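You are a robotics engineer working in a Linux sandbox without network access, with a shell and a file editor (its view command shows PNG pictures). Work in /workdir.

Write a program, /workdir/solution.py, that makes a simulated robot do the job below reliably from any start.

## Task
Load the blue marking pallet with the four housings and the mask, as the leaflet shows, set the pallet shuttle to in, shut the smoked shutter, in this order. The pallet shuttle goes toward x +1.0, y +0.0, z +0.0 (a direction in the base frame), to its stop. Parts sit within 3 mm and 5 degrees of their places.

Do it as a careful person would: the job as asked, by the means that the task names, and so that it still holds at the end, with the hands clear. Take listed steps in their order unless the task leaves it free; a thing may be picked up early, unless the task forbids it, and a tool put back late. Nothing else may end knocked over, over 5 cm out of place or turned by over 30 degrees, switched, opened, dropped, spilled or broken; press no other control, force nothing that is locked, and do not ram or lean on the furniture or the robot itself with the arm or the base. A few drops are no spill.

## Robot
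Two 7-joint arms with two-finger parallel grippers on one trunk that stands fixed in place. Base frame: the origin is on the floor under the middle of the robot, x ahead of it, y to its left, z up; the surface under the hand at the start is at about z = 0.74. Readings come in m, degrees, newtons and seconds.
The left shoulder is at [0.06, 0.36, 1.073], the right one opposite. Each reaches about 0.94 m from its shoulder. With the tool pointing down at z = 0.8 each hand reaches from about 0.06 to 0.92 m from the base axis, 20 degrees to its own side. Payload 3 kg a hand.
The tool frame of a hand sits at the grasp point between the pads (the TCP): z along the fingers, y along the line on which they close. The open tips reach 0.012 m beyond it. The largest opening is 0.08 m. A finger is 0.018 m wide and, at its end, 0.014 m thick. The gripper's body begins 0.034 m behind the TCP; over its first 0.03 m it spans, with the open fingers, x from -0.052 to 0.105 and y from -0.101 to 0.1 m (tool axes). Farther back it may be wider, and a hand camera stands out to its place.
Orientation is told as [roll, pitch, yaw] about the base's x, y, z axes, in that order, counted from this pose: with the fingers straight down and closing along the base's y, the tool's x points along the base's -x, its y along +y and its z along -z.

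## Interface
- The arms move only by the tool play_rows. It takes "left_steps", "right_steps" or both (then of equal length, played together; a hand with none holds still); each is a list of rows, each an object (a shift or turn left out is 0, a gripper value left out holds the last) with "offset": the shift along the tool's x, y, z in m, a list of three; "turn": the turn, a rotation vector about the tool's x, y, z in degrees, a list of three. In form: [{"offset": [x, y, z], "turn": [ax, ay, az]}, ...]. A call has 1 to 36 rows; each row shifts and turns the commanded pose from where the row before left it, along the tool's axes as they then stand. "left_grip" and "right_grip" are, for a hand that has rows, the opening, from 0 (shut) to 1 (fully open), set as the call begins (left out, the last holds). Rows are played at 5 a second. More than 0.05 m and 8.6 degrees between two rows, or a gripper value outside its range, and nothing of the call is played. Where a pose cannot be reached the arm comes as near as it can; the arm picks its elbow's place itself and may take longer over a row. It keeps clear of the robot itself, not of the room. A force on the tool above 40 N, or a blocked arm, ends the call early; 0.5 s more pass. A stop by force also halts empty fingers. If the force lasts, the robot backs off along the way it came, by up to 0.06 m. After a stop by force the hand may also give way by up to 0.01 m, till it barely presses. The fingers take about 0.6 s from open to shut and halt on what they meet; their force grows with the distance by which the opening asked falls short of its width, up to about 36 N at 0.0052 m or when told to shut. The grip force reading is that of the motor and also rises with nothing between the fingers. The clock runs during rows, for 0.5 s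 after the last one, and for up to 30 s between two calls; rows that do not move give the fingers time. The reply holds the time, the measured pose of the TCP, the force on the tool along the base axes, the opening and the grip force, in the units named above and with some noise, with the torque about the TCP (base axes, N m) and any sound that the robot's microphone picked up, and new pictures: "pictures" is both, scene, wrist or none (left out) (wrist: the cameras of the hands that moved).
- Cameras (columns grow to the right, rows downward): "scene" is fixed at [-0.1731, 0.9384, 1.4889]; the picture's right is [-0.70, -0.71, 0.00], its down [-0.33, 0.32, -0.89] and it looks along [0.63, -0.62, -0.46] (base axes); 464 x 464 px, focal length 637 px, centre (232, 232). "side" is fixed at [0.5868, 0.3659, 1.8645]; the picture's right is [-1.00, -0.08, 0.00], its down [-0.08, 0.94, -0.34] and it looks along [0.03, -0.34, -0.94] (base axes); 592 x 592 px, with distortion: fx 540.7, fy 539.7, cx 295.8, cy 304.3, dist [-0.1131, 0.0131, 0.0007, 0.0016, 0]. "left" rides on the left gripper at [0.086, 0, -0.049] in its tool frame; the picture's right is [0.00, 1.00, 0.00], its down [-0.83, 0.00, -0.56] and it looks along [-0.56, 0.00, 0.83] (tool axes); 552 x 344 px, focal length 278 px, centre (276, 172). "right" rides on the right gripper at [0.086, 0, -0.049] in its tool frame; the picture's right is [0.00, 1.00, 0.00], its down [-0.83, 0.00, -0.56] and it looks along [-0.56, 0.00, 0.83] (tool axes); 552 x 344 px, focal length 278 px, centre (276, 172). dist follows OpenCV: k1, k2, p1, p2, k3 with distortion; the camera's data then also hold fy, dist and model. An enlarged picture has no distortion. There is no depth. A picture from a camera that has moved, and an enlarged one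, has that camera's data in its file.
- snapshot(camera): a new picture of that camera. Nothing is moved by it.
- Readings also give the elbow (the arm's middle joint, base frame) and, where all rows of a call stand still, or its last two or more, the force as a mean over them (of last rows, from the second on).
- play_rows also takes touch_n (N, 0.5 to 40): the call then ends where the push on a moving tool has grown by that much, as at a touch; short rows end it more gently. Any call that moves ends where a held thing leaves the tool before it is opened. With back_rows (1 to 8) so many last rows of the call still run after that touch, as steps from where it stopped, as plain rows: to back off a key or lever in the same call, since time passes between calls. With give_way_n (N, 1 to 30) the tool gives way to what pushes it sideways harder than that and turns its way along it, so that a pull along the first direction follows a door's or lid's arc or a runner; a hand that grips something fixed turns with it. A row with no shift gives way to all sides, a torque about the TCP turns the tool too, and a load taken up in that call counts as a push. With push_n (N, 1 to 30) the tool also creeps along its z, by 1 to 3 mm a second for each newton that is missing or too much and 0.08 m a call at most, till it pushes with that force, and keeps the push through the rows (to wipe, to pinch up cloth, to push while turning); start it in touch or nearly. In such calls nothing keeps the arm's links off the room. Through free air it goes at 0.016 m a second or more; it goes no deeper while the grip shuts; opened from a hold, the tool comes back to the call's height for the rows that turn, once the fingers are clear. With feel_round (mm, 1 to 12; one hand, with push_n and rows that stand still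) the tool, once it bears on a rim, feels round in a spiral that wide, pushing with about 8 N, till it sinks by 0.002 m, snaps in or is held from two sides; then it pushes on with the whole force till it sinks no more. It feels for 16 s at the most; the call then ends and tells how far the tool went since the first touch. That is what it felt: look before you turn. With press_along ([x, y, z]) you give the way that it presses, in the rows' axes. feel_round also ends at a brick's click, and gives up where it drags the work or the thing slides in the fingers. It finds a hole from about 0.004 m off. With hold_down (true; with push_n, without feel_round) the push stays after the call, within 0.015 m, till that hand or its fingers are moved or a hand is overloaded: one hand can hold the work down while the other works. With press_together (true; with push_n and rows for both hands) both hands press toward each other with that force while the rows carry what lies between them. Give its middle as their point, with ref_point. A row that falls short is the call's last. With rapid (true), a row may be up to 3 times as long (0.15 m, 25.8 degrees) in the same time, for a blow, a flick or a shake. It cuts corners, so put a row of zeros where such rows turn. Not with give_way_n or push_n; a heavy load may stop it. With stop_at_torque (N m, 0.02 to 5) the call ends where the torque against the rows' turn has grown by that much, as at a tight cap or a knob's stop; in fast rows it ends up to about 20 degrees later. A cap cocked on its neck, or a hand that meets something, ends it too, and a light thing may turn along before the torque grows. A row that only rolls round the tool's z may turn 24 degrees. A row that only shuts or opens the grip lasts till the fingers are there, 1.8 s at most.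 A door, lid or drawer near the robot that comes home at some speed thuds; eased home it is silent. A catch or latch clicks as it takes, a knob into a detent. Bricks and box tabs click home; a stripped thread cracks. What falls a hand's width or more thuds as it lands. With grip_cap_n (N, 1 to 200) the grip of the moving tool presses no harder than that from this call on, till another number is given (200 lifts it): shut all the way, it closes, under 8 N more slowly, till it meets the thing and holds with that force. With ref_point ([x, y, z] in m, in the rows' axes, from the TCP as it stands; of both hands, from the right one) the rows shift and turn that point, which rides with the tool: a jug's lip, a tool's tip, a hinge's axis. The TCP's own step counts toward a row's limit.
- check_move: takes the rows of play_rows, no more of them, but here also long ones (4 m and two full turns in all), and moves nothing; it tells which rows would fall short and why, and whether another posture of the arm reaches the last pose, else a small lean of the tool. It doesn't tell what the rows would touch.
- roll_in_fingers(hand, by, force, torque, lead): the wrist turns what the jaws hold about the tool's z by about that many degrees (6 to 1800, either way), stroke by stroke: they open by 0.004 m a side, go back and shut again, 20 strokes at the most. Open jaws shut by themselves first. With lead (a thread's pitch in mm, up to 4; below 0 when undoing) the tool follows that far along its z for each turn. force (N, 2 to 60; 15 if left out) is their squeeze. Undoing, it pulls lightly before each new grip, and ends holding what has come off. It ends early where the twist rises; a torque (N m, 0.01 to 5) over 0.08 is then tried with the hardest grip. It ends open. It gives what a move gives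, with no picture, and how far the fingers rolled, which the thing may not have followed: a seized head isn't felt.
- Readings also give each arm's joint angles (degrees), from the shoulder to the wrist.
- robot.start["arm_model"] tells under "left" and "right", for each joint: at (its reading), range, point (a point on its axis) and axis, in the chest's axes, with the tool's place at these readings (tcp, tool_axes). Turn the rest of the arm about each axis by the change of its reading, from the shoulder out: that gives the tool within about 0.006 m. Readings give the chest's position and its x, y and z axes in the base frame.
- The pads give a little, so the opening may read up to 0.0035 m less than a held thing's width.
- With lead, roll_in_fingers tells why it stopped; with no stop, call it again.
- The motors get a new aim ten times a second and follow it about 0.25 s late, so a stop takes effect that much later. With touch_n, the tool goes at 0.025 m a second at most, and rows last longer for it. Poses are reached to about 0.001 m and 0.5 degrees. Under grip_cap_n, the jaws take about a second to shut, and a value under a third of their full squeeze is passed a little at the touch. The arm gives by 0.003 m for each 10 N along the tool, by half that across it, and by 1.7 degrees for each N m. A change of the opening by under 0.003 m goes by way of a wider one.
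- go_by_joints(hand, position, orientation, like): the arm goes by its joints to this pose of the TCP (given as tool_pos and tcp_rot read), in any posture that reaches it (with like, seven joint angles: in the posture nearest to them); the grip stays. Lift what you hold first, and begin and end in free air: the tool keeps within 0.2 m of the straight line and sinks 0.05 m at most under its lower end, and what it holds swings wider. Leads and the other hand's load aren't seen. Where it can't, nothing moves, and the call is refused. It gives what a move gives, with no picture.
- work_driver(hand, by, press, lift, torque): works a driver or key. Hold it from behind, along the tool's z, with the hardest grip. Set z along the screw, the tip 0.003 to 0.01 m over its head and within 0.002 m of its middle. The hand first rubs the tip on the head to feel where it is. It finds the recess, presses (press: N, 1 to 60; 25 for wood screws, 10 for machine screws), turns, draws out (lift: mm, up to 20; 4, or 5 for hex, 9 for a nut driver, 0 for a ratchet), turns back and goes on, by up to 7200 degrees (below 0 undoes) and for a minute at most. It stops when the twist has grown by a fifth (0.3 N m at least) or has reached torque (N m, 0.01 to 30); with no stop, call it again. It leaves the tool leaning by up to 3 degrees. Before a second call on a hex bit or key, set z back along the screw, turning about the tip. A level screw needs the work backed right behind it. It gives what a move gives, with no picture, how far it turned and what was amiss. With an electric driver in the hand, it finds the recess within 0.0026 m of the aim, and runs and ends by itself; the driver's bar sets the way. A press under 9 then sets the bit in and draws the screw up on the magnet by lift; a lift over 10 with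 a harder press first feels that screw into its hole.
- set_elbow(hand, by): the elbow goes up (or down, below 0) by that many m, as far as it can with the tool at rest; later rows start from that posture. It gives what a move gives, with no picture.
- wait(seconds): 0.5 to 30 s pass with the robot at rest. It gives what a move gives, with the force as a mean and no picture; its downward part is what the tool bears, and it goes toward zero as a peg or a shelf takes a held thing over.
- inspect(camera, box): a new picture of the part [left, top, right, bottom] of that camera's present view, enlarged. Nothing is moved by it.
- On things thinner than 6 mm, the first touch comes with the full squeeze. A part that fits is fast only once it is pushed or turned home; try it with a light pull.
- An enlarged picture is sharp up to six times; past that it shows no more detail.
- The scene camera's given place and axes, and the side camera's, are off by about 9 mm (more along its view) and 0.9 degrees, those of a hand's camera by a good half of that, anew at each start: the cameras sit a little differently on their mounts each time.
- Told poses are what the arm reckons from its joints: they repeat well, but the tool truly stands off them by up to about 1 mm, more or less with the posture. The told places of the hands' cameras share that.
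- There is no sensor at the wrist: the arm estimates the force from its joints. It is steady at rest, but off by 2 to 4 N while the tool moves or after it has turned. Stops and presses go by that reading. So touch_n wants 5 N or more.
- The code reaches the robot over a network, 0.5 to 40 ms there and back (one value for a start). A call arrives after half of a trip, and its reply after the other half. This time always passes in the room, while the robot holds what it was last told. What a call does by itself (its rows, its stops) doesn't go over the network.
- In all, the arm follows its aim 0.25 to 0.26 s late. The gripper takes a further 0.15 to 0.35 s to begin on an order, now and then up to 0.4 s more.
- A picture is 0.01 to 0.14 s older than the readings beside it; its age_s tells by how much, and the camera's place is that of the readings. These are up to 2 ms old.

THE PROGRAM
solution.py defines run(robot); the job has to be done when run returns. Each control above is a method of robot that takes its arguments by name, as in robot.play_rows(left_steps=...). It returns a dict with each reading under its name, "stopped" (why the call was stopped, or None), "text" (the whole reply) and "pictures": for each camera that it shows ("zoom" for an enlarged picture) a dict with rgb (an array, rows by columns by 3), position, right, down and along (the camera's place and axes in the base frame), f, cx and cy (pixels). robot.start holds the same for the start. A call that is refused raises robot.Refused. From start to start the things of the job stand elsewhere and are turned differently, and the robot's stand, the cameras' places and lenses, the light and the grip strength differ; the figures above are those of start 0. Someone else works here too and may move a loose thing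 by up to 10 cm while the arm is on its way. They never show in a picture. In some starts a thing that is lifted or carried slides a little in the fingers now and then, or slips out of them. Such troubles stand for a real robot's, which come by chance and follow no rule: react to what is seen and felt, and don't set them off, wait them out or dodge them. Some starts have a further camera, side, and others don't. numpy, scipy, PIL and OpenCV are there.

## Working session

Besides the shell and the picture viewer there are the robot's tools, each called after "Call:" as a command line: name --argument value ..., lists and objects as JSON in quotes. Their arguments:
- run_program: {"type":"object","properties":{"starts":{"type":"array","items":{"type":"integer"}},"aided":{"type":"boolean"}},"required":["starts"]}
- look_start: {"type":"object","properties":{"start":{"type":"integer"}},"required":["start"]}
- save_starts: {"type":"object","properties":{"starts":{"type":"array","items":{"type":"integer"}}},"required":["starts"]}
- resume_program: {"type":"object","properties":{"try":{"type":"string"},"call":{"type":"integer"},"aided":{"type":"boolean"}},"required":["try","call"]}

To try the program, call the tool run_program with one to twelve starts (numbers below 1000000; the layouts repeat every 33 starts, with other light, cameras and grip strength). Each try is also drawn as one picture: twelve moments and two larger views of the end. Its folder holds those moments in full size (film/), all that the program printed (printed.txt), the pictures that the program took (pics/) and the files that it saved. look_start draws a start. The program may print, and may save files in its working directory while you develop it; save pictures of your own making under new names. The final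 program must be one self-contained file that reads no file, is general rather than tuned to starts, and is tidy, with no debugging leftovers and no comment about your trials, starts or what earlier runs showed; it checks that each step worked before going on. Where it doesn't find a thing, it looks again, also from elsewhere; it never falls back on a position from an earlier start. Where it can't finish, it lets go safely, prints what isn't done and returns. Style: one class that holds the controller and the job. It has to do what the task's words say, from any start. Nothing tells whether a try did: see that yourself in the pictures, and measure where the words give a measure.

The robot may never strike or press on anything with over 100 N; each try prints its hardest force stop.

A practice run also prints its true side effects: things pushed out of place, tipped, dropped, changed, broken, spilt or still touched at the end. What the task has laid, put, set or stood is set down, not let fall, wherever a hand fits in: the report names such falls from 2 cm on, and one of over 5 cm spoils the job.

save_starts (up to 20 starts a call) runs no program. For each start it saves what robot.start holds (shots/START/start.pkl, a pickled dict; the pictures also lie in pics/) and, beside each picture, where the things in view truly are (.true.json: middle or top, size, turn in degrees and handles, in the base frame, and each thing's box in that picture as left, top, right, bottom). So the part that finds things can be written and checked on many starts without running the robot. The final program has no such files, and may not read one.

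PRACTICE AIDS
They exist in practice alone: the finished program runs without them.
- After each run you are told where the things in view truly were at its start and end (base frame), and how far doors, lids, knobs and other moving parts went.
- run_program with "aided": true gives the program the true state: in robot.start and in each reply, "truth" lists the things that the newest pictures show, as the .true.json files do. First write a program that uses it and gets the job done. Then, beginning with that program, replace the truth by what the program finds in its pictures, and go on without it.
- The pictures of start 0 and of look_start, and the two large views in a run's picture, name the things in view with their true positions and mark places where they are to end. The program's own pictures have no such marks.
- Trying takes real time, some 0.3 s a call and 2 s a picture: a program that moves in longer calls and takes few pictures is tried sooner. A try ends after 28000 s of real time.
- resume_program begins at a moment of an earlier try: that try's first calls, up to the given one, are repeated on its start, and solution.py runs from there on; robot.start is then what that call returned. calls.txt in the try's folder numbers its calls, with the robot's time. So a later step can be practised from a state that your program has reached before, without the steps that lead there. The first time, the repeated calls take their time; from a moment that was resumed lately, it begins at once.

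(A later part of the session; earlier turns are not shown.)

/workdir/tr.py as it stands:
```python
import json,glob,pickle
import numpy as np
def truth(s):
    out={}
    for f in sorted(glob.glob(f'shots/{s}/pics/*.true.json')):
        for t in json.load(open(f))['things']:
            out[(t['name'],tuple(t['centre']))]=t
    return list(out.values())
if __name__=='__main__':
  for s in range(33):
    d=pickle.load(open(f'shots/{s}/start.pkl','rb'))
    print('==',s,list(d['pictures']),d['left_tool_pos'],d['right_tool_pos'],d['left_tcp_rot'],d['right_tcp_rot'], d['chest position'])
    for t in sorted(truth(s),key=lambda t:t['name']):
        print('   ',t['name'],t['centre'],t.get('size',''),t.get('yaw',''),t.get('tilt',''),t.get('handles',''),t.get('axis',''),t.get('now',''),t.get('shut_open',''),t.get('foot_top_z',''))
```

View /workdir/v/scene0.png

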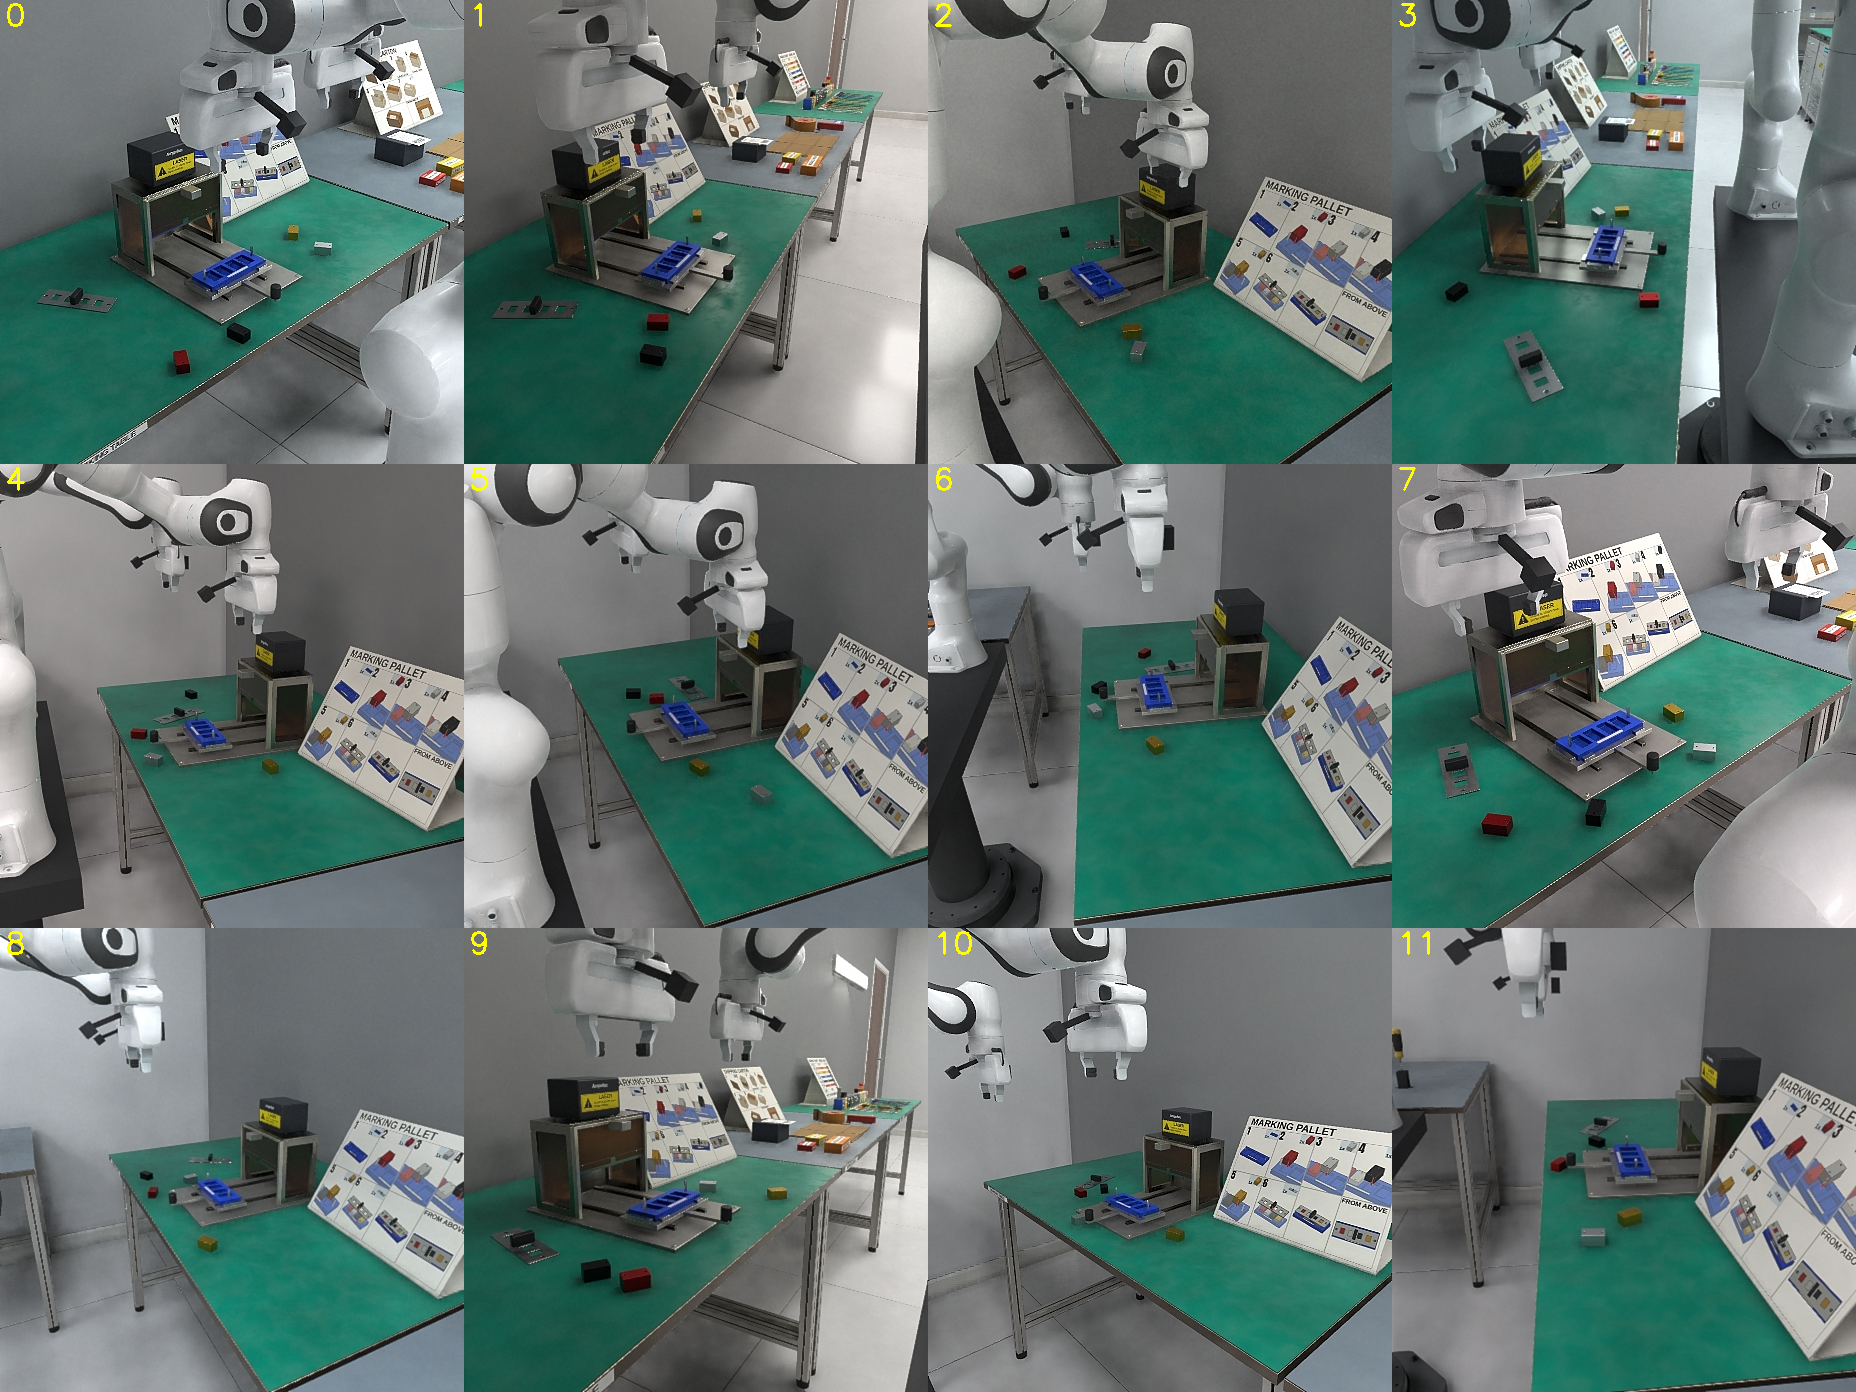

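View /workdir/v/side0.png

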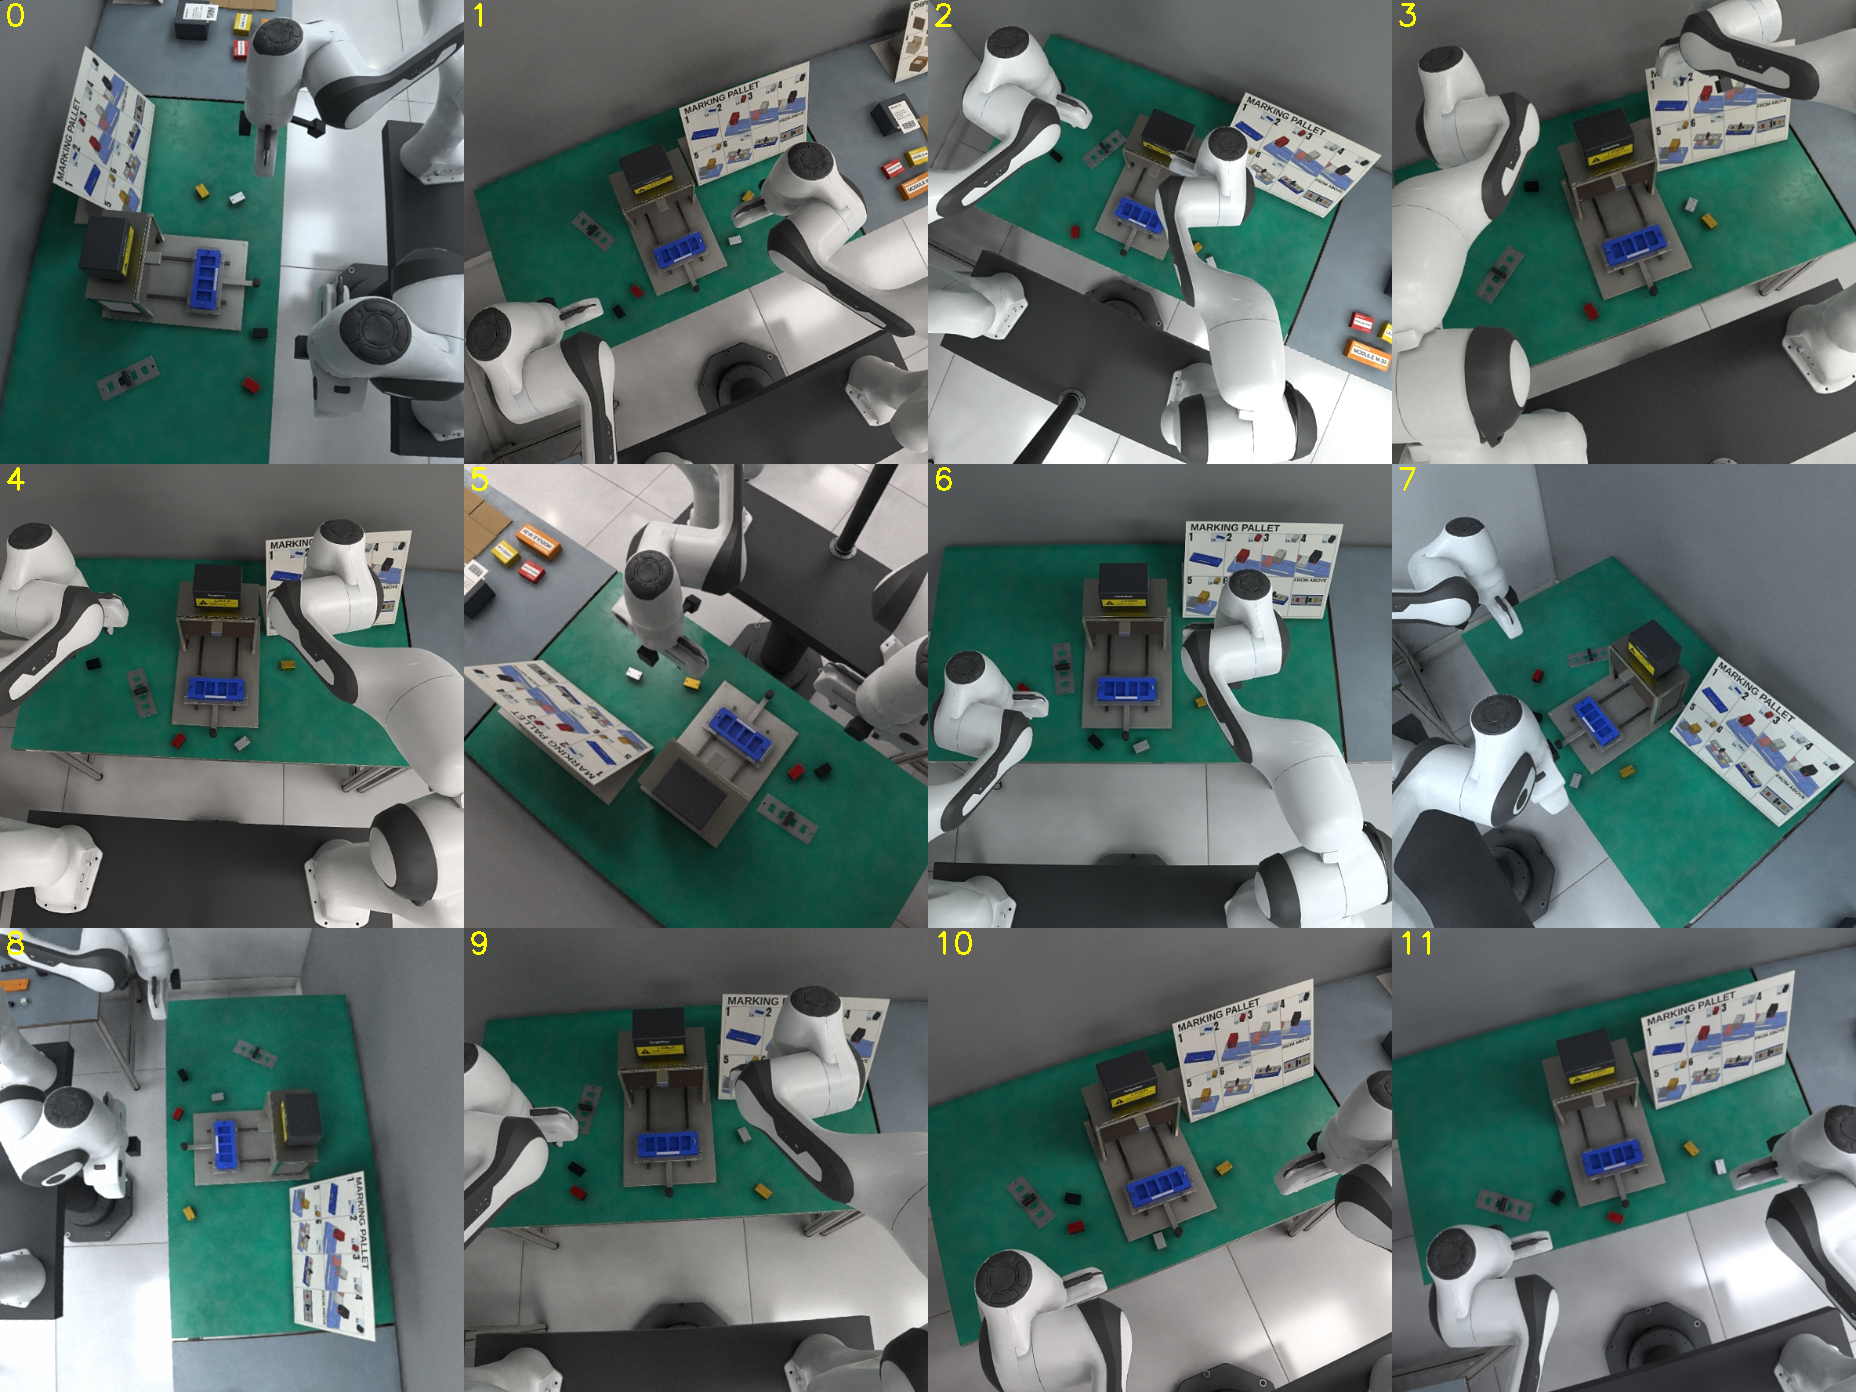

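```bash
cd /workdir; cat > base.py <<'E'
import numpy as np, cv2, pickle
from scipy.spatial.transform import Rotation as Rot
R0=np.diag([-1.,1,-1])
def ori(roll=0,pitch=0,yaw=0): return Rot.from_euler('xyz',[roll,pitch,yaw],degrees=True).as_matrix()@R0
class B:
    def __init__(s,robot):
        s.r=robot; s.last=robot.start; s.n=0
        s.cmd={h:s.pose(h) for h in('left','right')}
    def pose(s,h): return np.array(s.last[h+'_tool_pos']),ori(*s.last[h+'_tcp_rot'])
    def rows(s,h,p,R,step=0.045,turn=8.0):
        p0,Ra=s.cmd[h]; p=np.array(p,float)
        rv=Rot.from_matrix(Ra.T@R).as_rotvec()
        n=max(1,int(np.ceil(max(np.linalg.norm(p-p0)/step,np.degrees(np.linalg.norm(rv))/turn))))
        out=[]
        for i in range(n):
            Ri=Ra@Rot.from_rotvec(rv*i/n).as_matrix()
            out.append({'offset':(Ri.T@(p-p0)/n).tolist(),'turn':np.degrees(rv/n).tolist()})
        return out
    def go(s,h,p,R,step=0.045,grip=None,**k):
        rows=s.rows(h,p,R,step)
        if grip is not None: k[h+'_grip']=grip
        for i in range(0,len(rows),36):
            s.last=s.r.play_rows(**{h+'_steps':rows[i:i+36]},**k)
            if s.last['stopped']: break
        q,Q=s.pose(h)
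        print('go',h,np.round(p,4),'err mm',np.round((q-p)*1000,1),'deg',round(np.degrees(Rot.from_matrix(Q.T@R).magnitude()),2),s.last['stopped'],s.last[h+'_force'],s.last[h+'_finger_gap'],s.last[h+'_joint angles'],s.last['clock'])
        s.cmd[h]=(q,Q)
        return s.last
    def snap(s,c,name):
        p=s.r.snapshot(camera=c)['pictures'][c]; s.save(p,name); return p
    def zoom(s,c,box,name):
        p=s.r.inspect(camera=c,box=[int(b) for b in box])['pictures']['zoom']; s.save(p,name); return p
    def save(s,p,name):
        pickle.dump(p,open(name+'.pkl','wb')); cv2.imwrite(name+'.png',p['rgb'][...,::-1])
def proj(p,X):
    d=np.array(X)-p['position']; z=d@p['along']
    return np.array([p['cx']+p['f']*(d@p['right'])/z,p['cy']+p['f']*(d@p['down'])/z])
E
cat base.py > solution.py; cat >> solution.py <<'E'
def run(robot):
    b=B(robot)
    print(robot.start.get('truth'))
    # leaflet of start 1
    b.go('right',[0.78,-0.317,1.02],ori(0,-25,0))
    p=b.snap('right','leaf')
    for i,(dy,dz) in enumerate([(y,z) for z in (0.04,-0.055) for y in (0.15,0.05,-0.05,-0.15)]):
        c=proj(p,[0.93+dz*0.55,-0.317+dy,0.865+dz])
        b.zoom('right',[c[0]-60,c[1]-60,c[0]+60,c[1]+60],f'leaf{i}')
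    b.go('right',[0.646,-0.14,0.90],ori())
    b.go('right',[0.646,-0.14,0.82],ori())
    p=b.snap('right','h1'); c=proj(p,[0.646,-0.14,0.755]); b.zoom('right',[c[0]-60,c[1]-60,c[0]+60,c[1]+60],'h1z')
    b.go('right',[0.646,-0.14,0.95],ori())
    b.go('right',[0.685,0.04,0.90],ori())
    p=b.snap('right','pal'); c=proj(p,[0.685,0.04,0.785]); b.zoom('right',[c[0]-140,c[1]-80,c[0]+140,c[1]+80],'palz')
    b.go('right',[0.70,0.04,0.90],ori(0,25,0))
    p=b.snap('right','pal2'); c=proj(p,[0.685,0.04,0.785]); b.zoom('right',[c[0]-140,c[1]-80,c[0]+140,c[1]+80],'pal2z')
    b.go('right',[0.66,0.04,0.90],ori(0,-45,0))
    p=b.snap('right','shut')
    b.go('right',[0.6,-0.25,1.0],ori())
    b.go('left',[0.865,0.281,0.95],ori())
    b.go('left',[0.865,0.281,0.87],ori())
    p=b.snap('left','mask'); c=proj(p,[0.865,0.281,0.745]); b.zoom('left',[c[0]-110,c[1]-110,c[0]+110,c[1]+110],'maskz')
    for k,(x,y) in enumerate([(0.618,0.218),(0.581,0.296)]):
        b.go('left',[x,y,0.87],ori())
        b.go('left',[x,y,0.82],ori())
        p=b.snap('left',f'h{k+2}'); c=proj(p,[x,y,0.755]); b.zoom('left',[c[0]-60,c[1]-60,c[0]+60,c[1]+60],f'h{k+2}z')
    print(b.last['text'])
E
```

```text
(no output)
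```

Call:
run_program --starts '[1]' --aided true

```text
start 1: the program ran to its end; ended at 24 s after 36 calls; force stops 0; side effects: none; picture: runs/003_start1/film.png
truly, at the start (base frame, m): sensor housing middle [0.618, 0.218, 0.751], turned -66.0 degrees; sensor housing middle [0.646, -0.14, 0.751], turned -9.0 degrees; sensor housing middle [0.581, 0.296, 0.751], turned 101.0 degrees; sensor housing middle [0.764, -0.243, 0.751], turned -152.0 degrees; marking mask middle [0.865, 0.281, 0.751], turned -154.0 degrees; pallet shuttle middle [0.673, 0.04, 0.763], slid to 0.0 (shut 0.0, open 0.195); smoked shutter middle [0.818, 0.04, 0.894], slid to 0.0846 (shut 0.0, open 0.085); marking pallet middle [0.685, 0.04, 0.785], turned -90.0 degrees; leaflet middle [0.965, -0.317, 0.873], turned -90.0 degrees
truly, at the end (base frame, m): sensor housing middle [0.618, 0.218, 0.751], turned -66.0 degrees; sensor housing middle [0.646, -0.14, 0.751], turned -9.0 degrees; sensor housing middle [0.581, 0.296, 0.751], turned 101.0 degrees; sensor housing middle [0.764, -0.243, 0.751], turned -152.0 degrees; marking mask middle [0.865, 0.281, 0.751], turned -154.0 degrees; pallet shuttle middle [0.673, 0.04, 0.763], slid to 0.0 (shut 0.0, open 0.195); smoked shutter middle [0.818, 0.04, 0.894], slid to 0.0846 (shut 0.0, open 0.085); marking pallet middle [0.685, 0.04, 0.785], turned -90.0 degrees; leaflet middle [0.965, -0.317, 0.873], turned -90.0 degrees
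truly, parts that move: pallet shuttle slides from 0 (shut) to 195 (open) mm: 0 at the start, 0 to 0 on the way, 0 at the end; smoked shutter slides from 0 (shut) to 85 (open) mm: 84.6 at the start, 84.6 to 84.6 on the way, 84.6 at the end
mm [ 1.2  0.3 -1.2] deg 0.41 None [0.9, -2.2, -0.6] 0.0799 [17.2, 25.7, 3.7, 109.9, -2.6, 44.4, 22.6] 3.5
go right [ 0.646 -0.14   0.82 ] err mm [-0.2  0.3 -0.3] deg 0.42 None [0.6, -1.7, -1.5] 0.0799 [17.3, 34.0, 3.4, 110.0, -3.2, 35.9, 22.4] 4.5
go right [ 0.646 -0.14   0.95 ] err mm [-0.3 -0.1  0.2] deg 0.22 None [-0.4, -1.5, -1.5] 0.0799 [16.8, 20.8, 4.1, 109.0, -1.9, 50.2, 22.0] 5.7
go right [0.685 0.04  0.9  ] err mm [-0.3 -0.1  0.7] deg 0.22 None [-0.6, -1.0, -0.3] 0.0799 [28.5, 45.6, 5.7, 75.7, -4.9, 59.0, 35.3] 7.2
go right [0.7  0.04 0.9 ] err mm [-5.4 -0.4 -1.4] deg 7.7 None [0.6, -1.1, -1.2] 0.0799 [27.7, 73.4, 8.2, 23.9, 1.0, 97.7, 31.2] 8.7
go right [0.66 0.04 0.9 ] err mm [-0.3 -1.4  0.4] deg 0.28 None [-0.4, -2.0, -1.3] 0.0799 [69.8, 41.8, -41.9, 108.1, -43.6, 4.4, 86.9] 11.5
go right [ 0.6  -0.25  1.  ] err mm [-1.   1.3  0.4] deg 0.32 None [0.1, -1.1, -0.8] 0.0799 [20.2, 5.0, -8.8, 123.4, 1.3, 51.6, 10.6] 13.4
go left [0.865 0.281 0.95 ] err mm [-6.8  1.6  4.2] deg 0.0 None [-0.4, 0.9, 0.5] 0.0799 [5.3, 67.1, 0.6, 29.0, -0.6, 83.9, 5.7] 15.9
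go left [0.865 0.281 0.87 ] err mm [-1.6  1.  -0.4] deg 0.1 None [0.1, 0.3, 0.1] 0.0799 [5.3, 75.1, 0.9, 26.7, -0.9, 78.3, 5.7] 17.0
go left [0.618 0.218 0.87 ] err mm [ 2.6 -0.3  0.7] deg 0.0 None [0.8, 0.2, -0.3] 0.0799 [11.5, 21.9, 2.7, 121.3, -1.7, 36.8, 15.5] 20.0
go left [0.618 0.218 0.82 ] err mm [-0.8 -0.8 -0.8] deg 0.0 None [0.7, 0.3, 1.5] 0.0799 [11.9, 27.8, 2.4, 121.5, -2.2, 30.7, 15.9] 21.7
go left [0.581 0.296 0.87 ] err mm [-0.9 -0.2 -0.3] deg 0.1 None [-0.7, -0.3, 1.0] 0.0799 [5.4, 14.9, 1.5, 132.9, -0.5, 32.2, 7.4] 22.8
go left [0.581 0.296 0.82 ] err mm [0.3 0.3 0.8] deg 0.0 None [0.0, -0.4, 2.4] 0.0799 [5.6, 21.8, 1.2, 132.0, -1.0, 26.3, 7.7] 23.7
clock: 23.7
left_tool_pos: [0.5813, 0.2963, 0.8208]
left_tcp_rot: [0.0, 0.0, 0.0]
left_force: [0.0, -0.4, 2.4]
left_torque: [-0.16, -0.01, -0.07]
left_finger_gap: 0.0799
left_grip_force: 0.1
left_joint angles: [5.6, 21.8, 1.2, 132.0, -1.0, 26.3, 7.7]
left_elbow: [0.2531, 0.3389, 1.336]
right_tool_pos: [0.5995, -0.2494, 1.0009]
right_tcp_rot: [0.1, 0.1, -0.1]
right_force: [0.5, -0.6, -0.8]
right_torque: [-0.04, 0.17, 0.29]
right_finger_gap: 0.0799
right_grip_force: 0.1
right_joint angles: [20.2, 5.2, -8.8, 123.1, 1.2, 51.9, 10.8]
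right_elbow: [0.167, -0.3338, 1.3801]
left joints allow a turn about the tool's z of: [260.0, -150.0]
chest position: [-0.0001, -0.0001, 1.073]
chest axes: [[1.0, 0.0, 0.0002], [0.0, 1.0, 0.0], [-0.0002, 0.0, 1.0]]
```

```bash
cd /workdir; ls runs/003_start1 runs/003_start1/pics | head -80 | tr '\n' ' '; cat runs/003_start1/calls.txt | head -12; head -c 2500 runs/003_start1/printed.txt | tail -c 700; cd runs/003_start1; python3 -c "
import cv2,glob
for f in sorted(glob.glob('*.png')): print(f,cv2.imread(f).shape)"
```

```text
runs/003_start1: calls.txt film film.png h1.pkl h1.png h1z.pkl h1z.png h2.pkl h2.png h2z.pkl h2z.png h3.pkl h3.png h3z.pkl h3z.png leaf.pkl leaf.png leaf0.pkl leaf0.png leaf1.pkl leaf1.png leaf2.pkl leaf2.png leaf3.pkl leaf3.png leaf4.pkl leaf4.png leaf5.pkl leaf5.png leaf6.pkl leaf6.png leaf7.pkl leaf7.png mask.pkl mask.png maskz.pkl maskz.png pal.pkl pal.png pal2.pkl pal2.png pal2z.pkl pal2z.png palz.pkl palz.png pics printed.txt shut.pkl shut.png solution.py  runs/003_start1/pics: 000_left.json 000_left.png 000_right.json 000_right.png 000_scene.json 000_scene.png 000_side.json 000_side.png 002_right.json 002_right.png 003_zoom.json 003_zoom.png 004_zoom.json 004_zoom.png 005_zoom.json 005_zoom.png 006_zoom.json 006_zoom.png 007_zoom.json 007_zoom.png 008_zoom.json 008_zoom.png 009_zoom.json 009_zoom.png 010_zoom.json 010_zoom.png 013_right.json 1 1.7 s play_rows
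2 1.7 s snapshot
3 1.7 s inspect
4 1.7 s inspect
5 1.8 s inspect
6 1.8 s inspect
7 1.8 s inspect
8 1.8 s inspect
9 1.8 s inspect
10 1.8 s inspect
11 3.5 s play_rows
12 4.5 s play_rows
ht [ 0.646 -0.14   0.95 ] err mm [-0.3 -0.1  0.2] deg 0.22 None [-0.4, -1.5, -1.5] 0.0799 [16.8, 20.8, 4.1, 109.0, -1.9, 50.2, 22.0] 5.7
go right [0.685 0.04  0.9  ] err mm [-0.3 -0.1  0.7] deg 0.22 None [-0.6, -1.0, -0.3] 0.0799 [28.5, 45.6, 5.7, 75.7, -4.9, 59.0, 35.3] 7.2
go right [0.7  0.04 0.9 ] err mm [-5.4 -0.4 -1.4] deg 7.7 None [0.6, -1.1, -1.2] 0.0799 [27.7, 73.4, 8.2, 23.9, 1.0, 97.7, 31.2] 8.7
go right [0.66 0.04 0.9 ] err mm [-0.3 -1.4  0.4] deg 0.28 None [-0.4, -2.0, -1.3] 0.0799 [69.8, 41.8, -41.9, 108.1, -43.6, 4.4, 86.9] 11.5
go right [ 0.6  -0.25  1.  ] err mm [-1.   1.3  0.4] deg 0.32 None [0.1, -1.1, -0.8] 0.0799 [20.2, 5.0, -8.8, 123.4, 1.3, 51.6, 10.6] 13.4
go left [0.8film.png (1000, 1280, 3)
h1.png (344, 552, 3)
h1z.png (344, 552, 3)
h2.png (344, 552, 3)
h2z.png (344, 552, 3)
h3.png (344, 552, 3)
h3z.png (344, 552, 3)
leaf.png (344, 552, 3)
leaf0.png (344, 552, 3)
leaf1.png (344, 552, 3)
leaf2.png (344, 552, 3)
leaf3.png (344, 552, 3)
leaf4.png (344, 552, 3)
leaf5.png (344, 552, 3)
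leaf6.png (344, 552, 3)
leaf7.png (344, 552, 3)
mask.png (344, 552, 3)
maskz.png (344, 552, 3)
pal.png (344, 552, 3)
pal2.png (344, 552, 3)
pal2z.png (344, 552, 3)
palz.png (344, 552, 3)
shut.png (344, 552, 3)
```

```bash
cd /workdir; cat > mont.py <<'E'
import cv2,sys,numpy as np
def mont(files,out,cols=3,scale=1.0,label=True):
    ims=[]
    for f in files:
        im=cv2.imread(f) if isinstance(f,str) else f
        if scale!=1: im=cv2.resize(im,None,fx=scale,fy=scale,interpolation=cv2.INTER_CUBIC if scale>1 else cv2.INTER_AREA)
        if label and isinstance(f,str): cv2.putText(im,f.split('/')[-1][:-4],(3,14),0,.5,(0,255,255),1)
        ims.append(im)
    H=max(i.shape[0] for i in ims);W=max(i.shape[1] for i in ims)
    rows=(len(ims)+cols-1)//cols
    o=np.zeros((rows*H,cols*W,3),np.uint8)
    for k,i in enumerate(ims): o[k//cols*H:k//cols*H+i.shape[0],k%cols*W:k%cols*W+i.shape[1]]=i
    cv2.imwrite(out,o)
if __name__=='__main__':
    mont(sys.argv[4:],sys.argv[1],int(sys.argv[2]),float(sys.argv[3]))
E
R=runs/003_start1; python3 mont.py v/a.png 3 1 $R/leaf.png $R/leaf?.png; python3 mont.py v/b.png 3 1 $R/h1.png $R/h1z.png $R/h2z.png $R/h3z.png $R/mask.png $R/maskz.png $R/pal.png $R/palz.png $R/pal2.png $R/pal2z.png $R/shut.png $R/h2.png
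```

```text
(no output)
```

View /workdir/v/a.png

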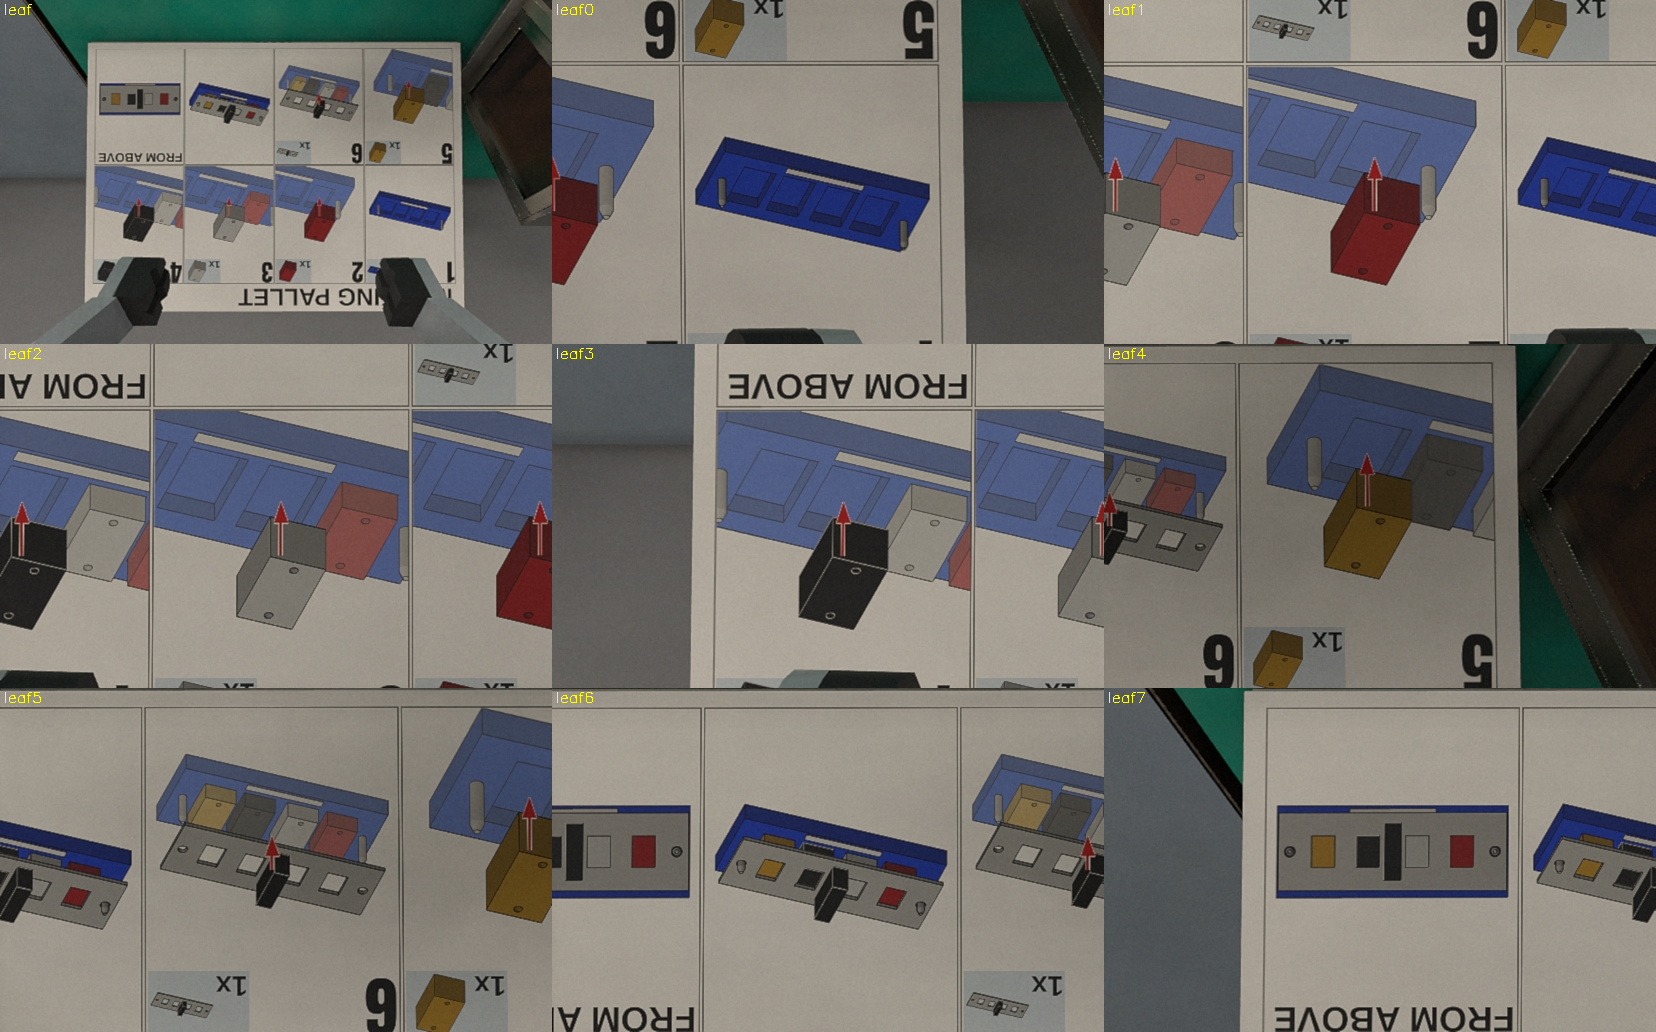

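View /workdir/v/b.png

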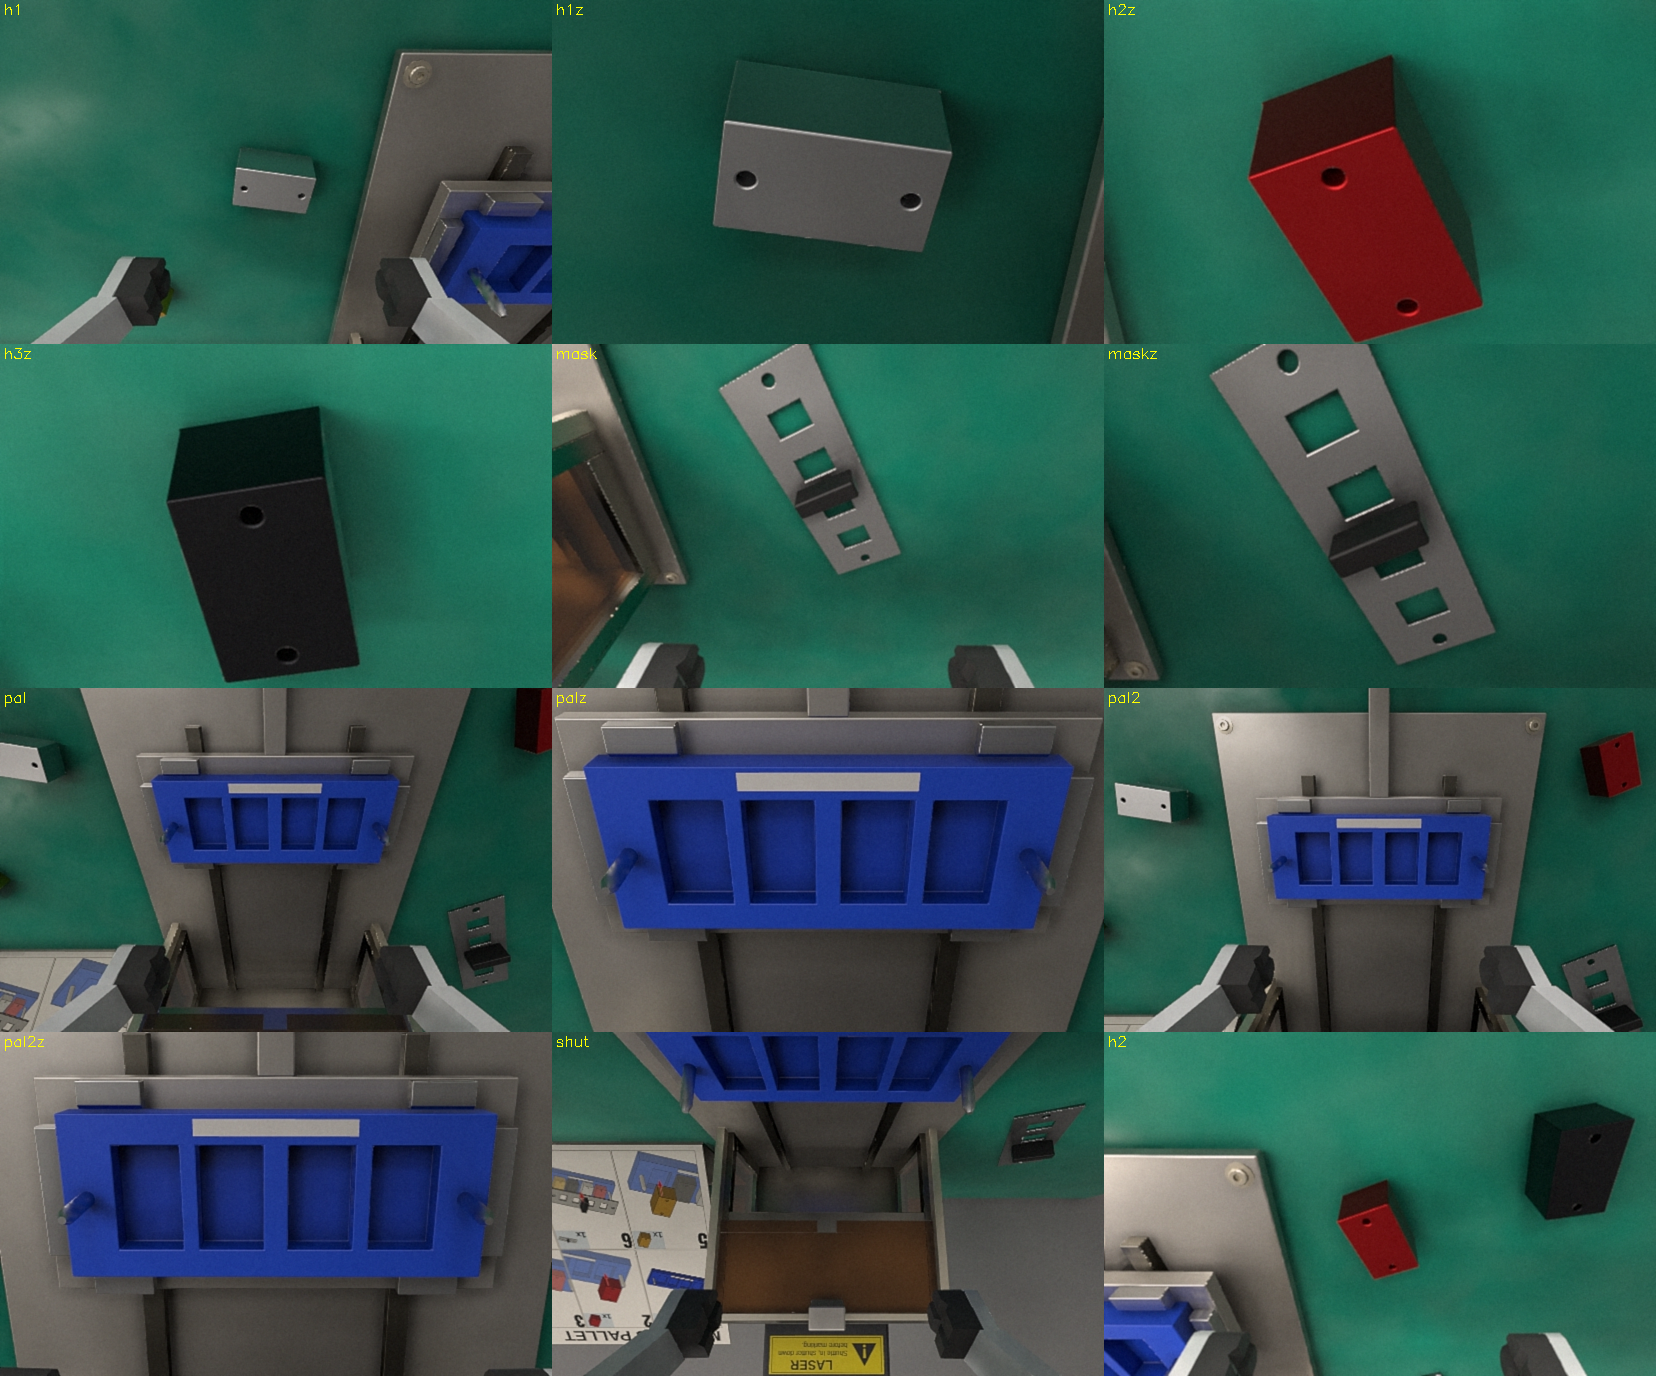

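```bash
cd /workdir; cat > chk.py <<'E'
import pickle,numpy as np,cv2
from base import *
from tr import truth
ims=[]
for s in range(33):
    d=pickle.load(open(f'shots/{s}/start.pkl','rb'))
    o=[]
    for h in('left','right'):
        p=d['pictures'][h]; R=ori(*d[h+'_tcp_rot']); t=np.array(d[h+'_tool_pos'])
        o.append((np.round(R.T@(p['position']-t),3).tolist(),np.round(R.T@p['along'],2).tolist(),p['f'],p['rgb'].shape[:2],p.get('dist',None) is not None))
    if s<33: print(s,o[0],o[1][2:], [ (c,d['pictures'][c].get('model')) for c in ('scene','side') if d['pictures'][c].get('model')])
E
python3 chk.py | cut -c1-170; python3 -c "
from mont import mont
import cv2
mont([cv2.imread(f'shots/{s}/pics/000_side.png') if 0 else cv2.resize(cv2.imread(f'shots/{s}/pics/000_scene.png'),(330,330),interpolation=cv2.INTER_AREA) for s in range(12,33)],'v/a.png',6)"
```

```text
0 ([0.086, -0.001, -0.048], [-0.56, 0.0, 0.83], 278.5, (344, 552), False) (278.5, (344, 552), False) [('side', 'radial')]
1 ([0.086, -0.0, -0.048], [-0.56, 0.0, 0.83], 278.5, (344, 552), False) (278.5, (344, 552), False) [('side', 'radial')]
2 ([0.086, 0.001, -0.048], [-0.56, 0.0, 0.83], 278.5, (344, 552), False) (278.5, (344, 552), False) [('side', 'radial')]
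3 ([0.086, 0.0, -0.048], [-0.56, 0.0, 0.83], 278.5, (344, 552), False) (278.5, (344, 552), False) [('side', 'radial')]
4 ([0.086, 0.001, -0.048], [-0.56, 0.0, 0.83], 278.5, (344, 552), False) (278.5, (344, 552), False) [('side', 'radial')]
5 ([0.086, 0.001, -0.048], [-0.56, 0.0, 0.83], 278.5, (344, 552), False) (278.5, (344, 552), False) [('side', 'radial')]
6 ([0.086, -0.001, -0.048], [-0.56, -0.0, 0.83], 278.5, (344, 552), False) (278.5, (344, 552), False) [('side', 'radial')]
7 ([0.085, -0.0, -0.048], [-0.56, 0.0, 0.83], 278.5, (344, 552), False) (278.5, (344, 552), False) [('side', 'radial')]
8 ([0.086, 0.001, -0.048], [-0.56, 0.0, 0.83], 278.5, (344, 552), False) (278.5, (344, 552), False) [('side', 'radial')]
9 ([0.085, -0.0, -0.048], [-0.56, -0.0, 0.83], 278.5, (344, 552), False) (278.5, (344, 552), False) [('side', 'radial')]
10 ([0.085, 0.001, -0.046], [-0.56, -0.0, 0.83], 278.5, (344, 552), False) (278.5, (344, 552), False) [('side', 'radial')]
11 ([0.087, -0.0, -0.048], [-0.56, 0.0, 0.83], 278.5, (344, 552), False) (278.5, (344, 552), False) [('side', 'radial')]
12 ([0.087, 0.0, -0.048], [-0.56, 0.0, 0.83], 278.5, (344, 552), False) (278.5, (344, 552), False) [('side', 'radial')]
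13 ([0.086, 0.001, -0.048], [-0.56, -0.0, 0.83], 278.5, (344, 552), False) (278.5, (344, 552), False) [('side', 'radial')]
14 ([0.086, -0.0, -0.049], [-0.56, -0.0, 0.83], 278.5, (344, 552), False) (278.5, (344, 552), False) [('side', 'radial')]
15 ([0.085, -0.0, -0.048], [-0.56, 0.0, 0.83], 278.5, (344, 552), False) (278.5, (344, 552), False) [('side', 'radial')]
16 ([0.086, 0.001, -0.048], [-0.56, -0.0, 0.83], 278.5, (344, 552), False) (278.5, (344, 552), False) [('side', 'radial')]
17 ([0.086, 0.001, -0.048], [-0.56, 0.0, 0.83], 278.5, (344, 552), False) (278.5, (344, 552), False) [('side', 'radial')]
18 ([0.085, 0.001, -0.048], [-0.56, -0.0, 0.83], 278.5, (344, 552), False) (278.5, (344, 552), False) [('side', 'radial')]
19 ([0.086, -0.001, -0.048], [-0.56, -0.0, 0.83], 278.5, (344, 552), False) (278.5, (344, 552), False) [('side', 'radial')]
20 ([0.086, 0.001, -0.048], [-0.56, 0.0, 0.83], 278.5, (344, 552), False) (278.5, (344, 552), False) [('side', 'radial')]
21 ([0.087, 0.0, -0.048], [-0.56, -0.0, 0.83], 278.5, (344, 552), False) (278.5, (344, 552), False) [('side', 'radial')]
22 ([0.085, 0.0, -0.048], [-0.56, 0.0, 0.83], 278.5, (344, 552), False) (278.5, (344, 552), False) [('side', 'radial')]
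23 ([0.087, -0.0, -0.048], [-0.56, 0.0, 0.83], 278.5, (344, 552), False) (278.5, (344, 552), False) [('side', 'radial')]
24 ([0.086, 0.001, -0.048], [-0.56, -0.0, 0.83], 278.5, (344, 552), False) (278.5, (344, 552), False) [('side', 'radial')]
25 ([0.086, -0.001, -0.049], [-0.56, 0.0, 0.83], 278.5, (344, 552), False) (278.5, (344, 552), False) [('side', 'radial')]
26 ([0.087, -0.0, -0.048], [-0.56, 0.0, 0.83], 278.5, (344, 552), False) (278.5, (344, 552), False) [('side', 'radial')]
27 ([0.086, -0.001, -0.048], [-0.56, 0.0, 0.83], 278.5, (344, 552), False) (278.5, (344, 552), False) [('side', 'radial')]
28 ([0.086, 0.001, -0.048], [-0.56, -0.0, 0.83], 278.5, (344, 552), False) (278.5, (344, 552), False) [('side', 'radial')]
29 ([0.086, 0.001, -0.048], [-0.56, 0.0, 0.83], 278.5, (344, 552), False) (278.5, (344, 552), False) [('side', 'radial')]
30 ([0.087, 0.0, -0.048], [-0.56, 0.0, 0.83], 278.5, (344, 552), False) (278.5, (344, 552), False) [('side', 'radial')]
31 ([0.087, -0.0, -0.048], [-0.56, -0.0, 0.83], 278.5, (344, 552), False) (278.5, (344, 552), False) [('side', 'radial')]
32 ([0.086, 0.001, -0.048], [-0.56, 0.0, 0.83], 278.5, (344, 552), False) (278.5, (344, 552), False) [('side', 'radial')]
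```

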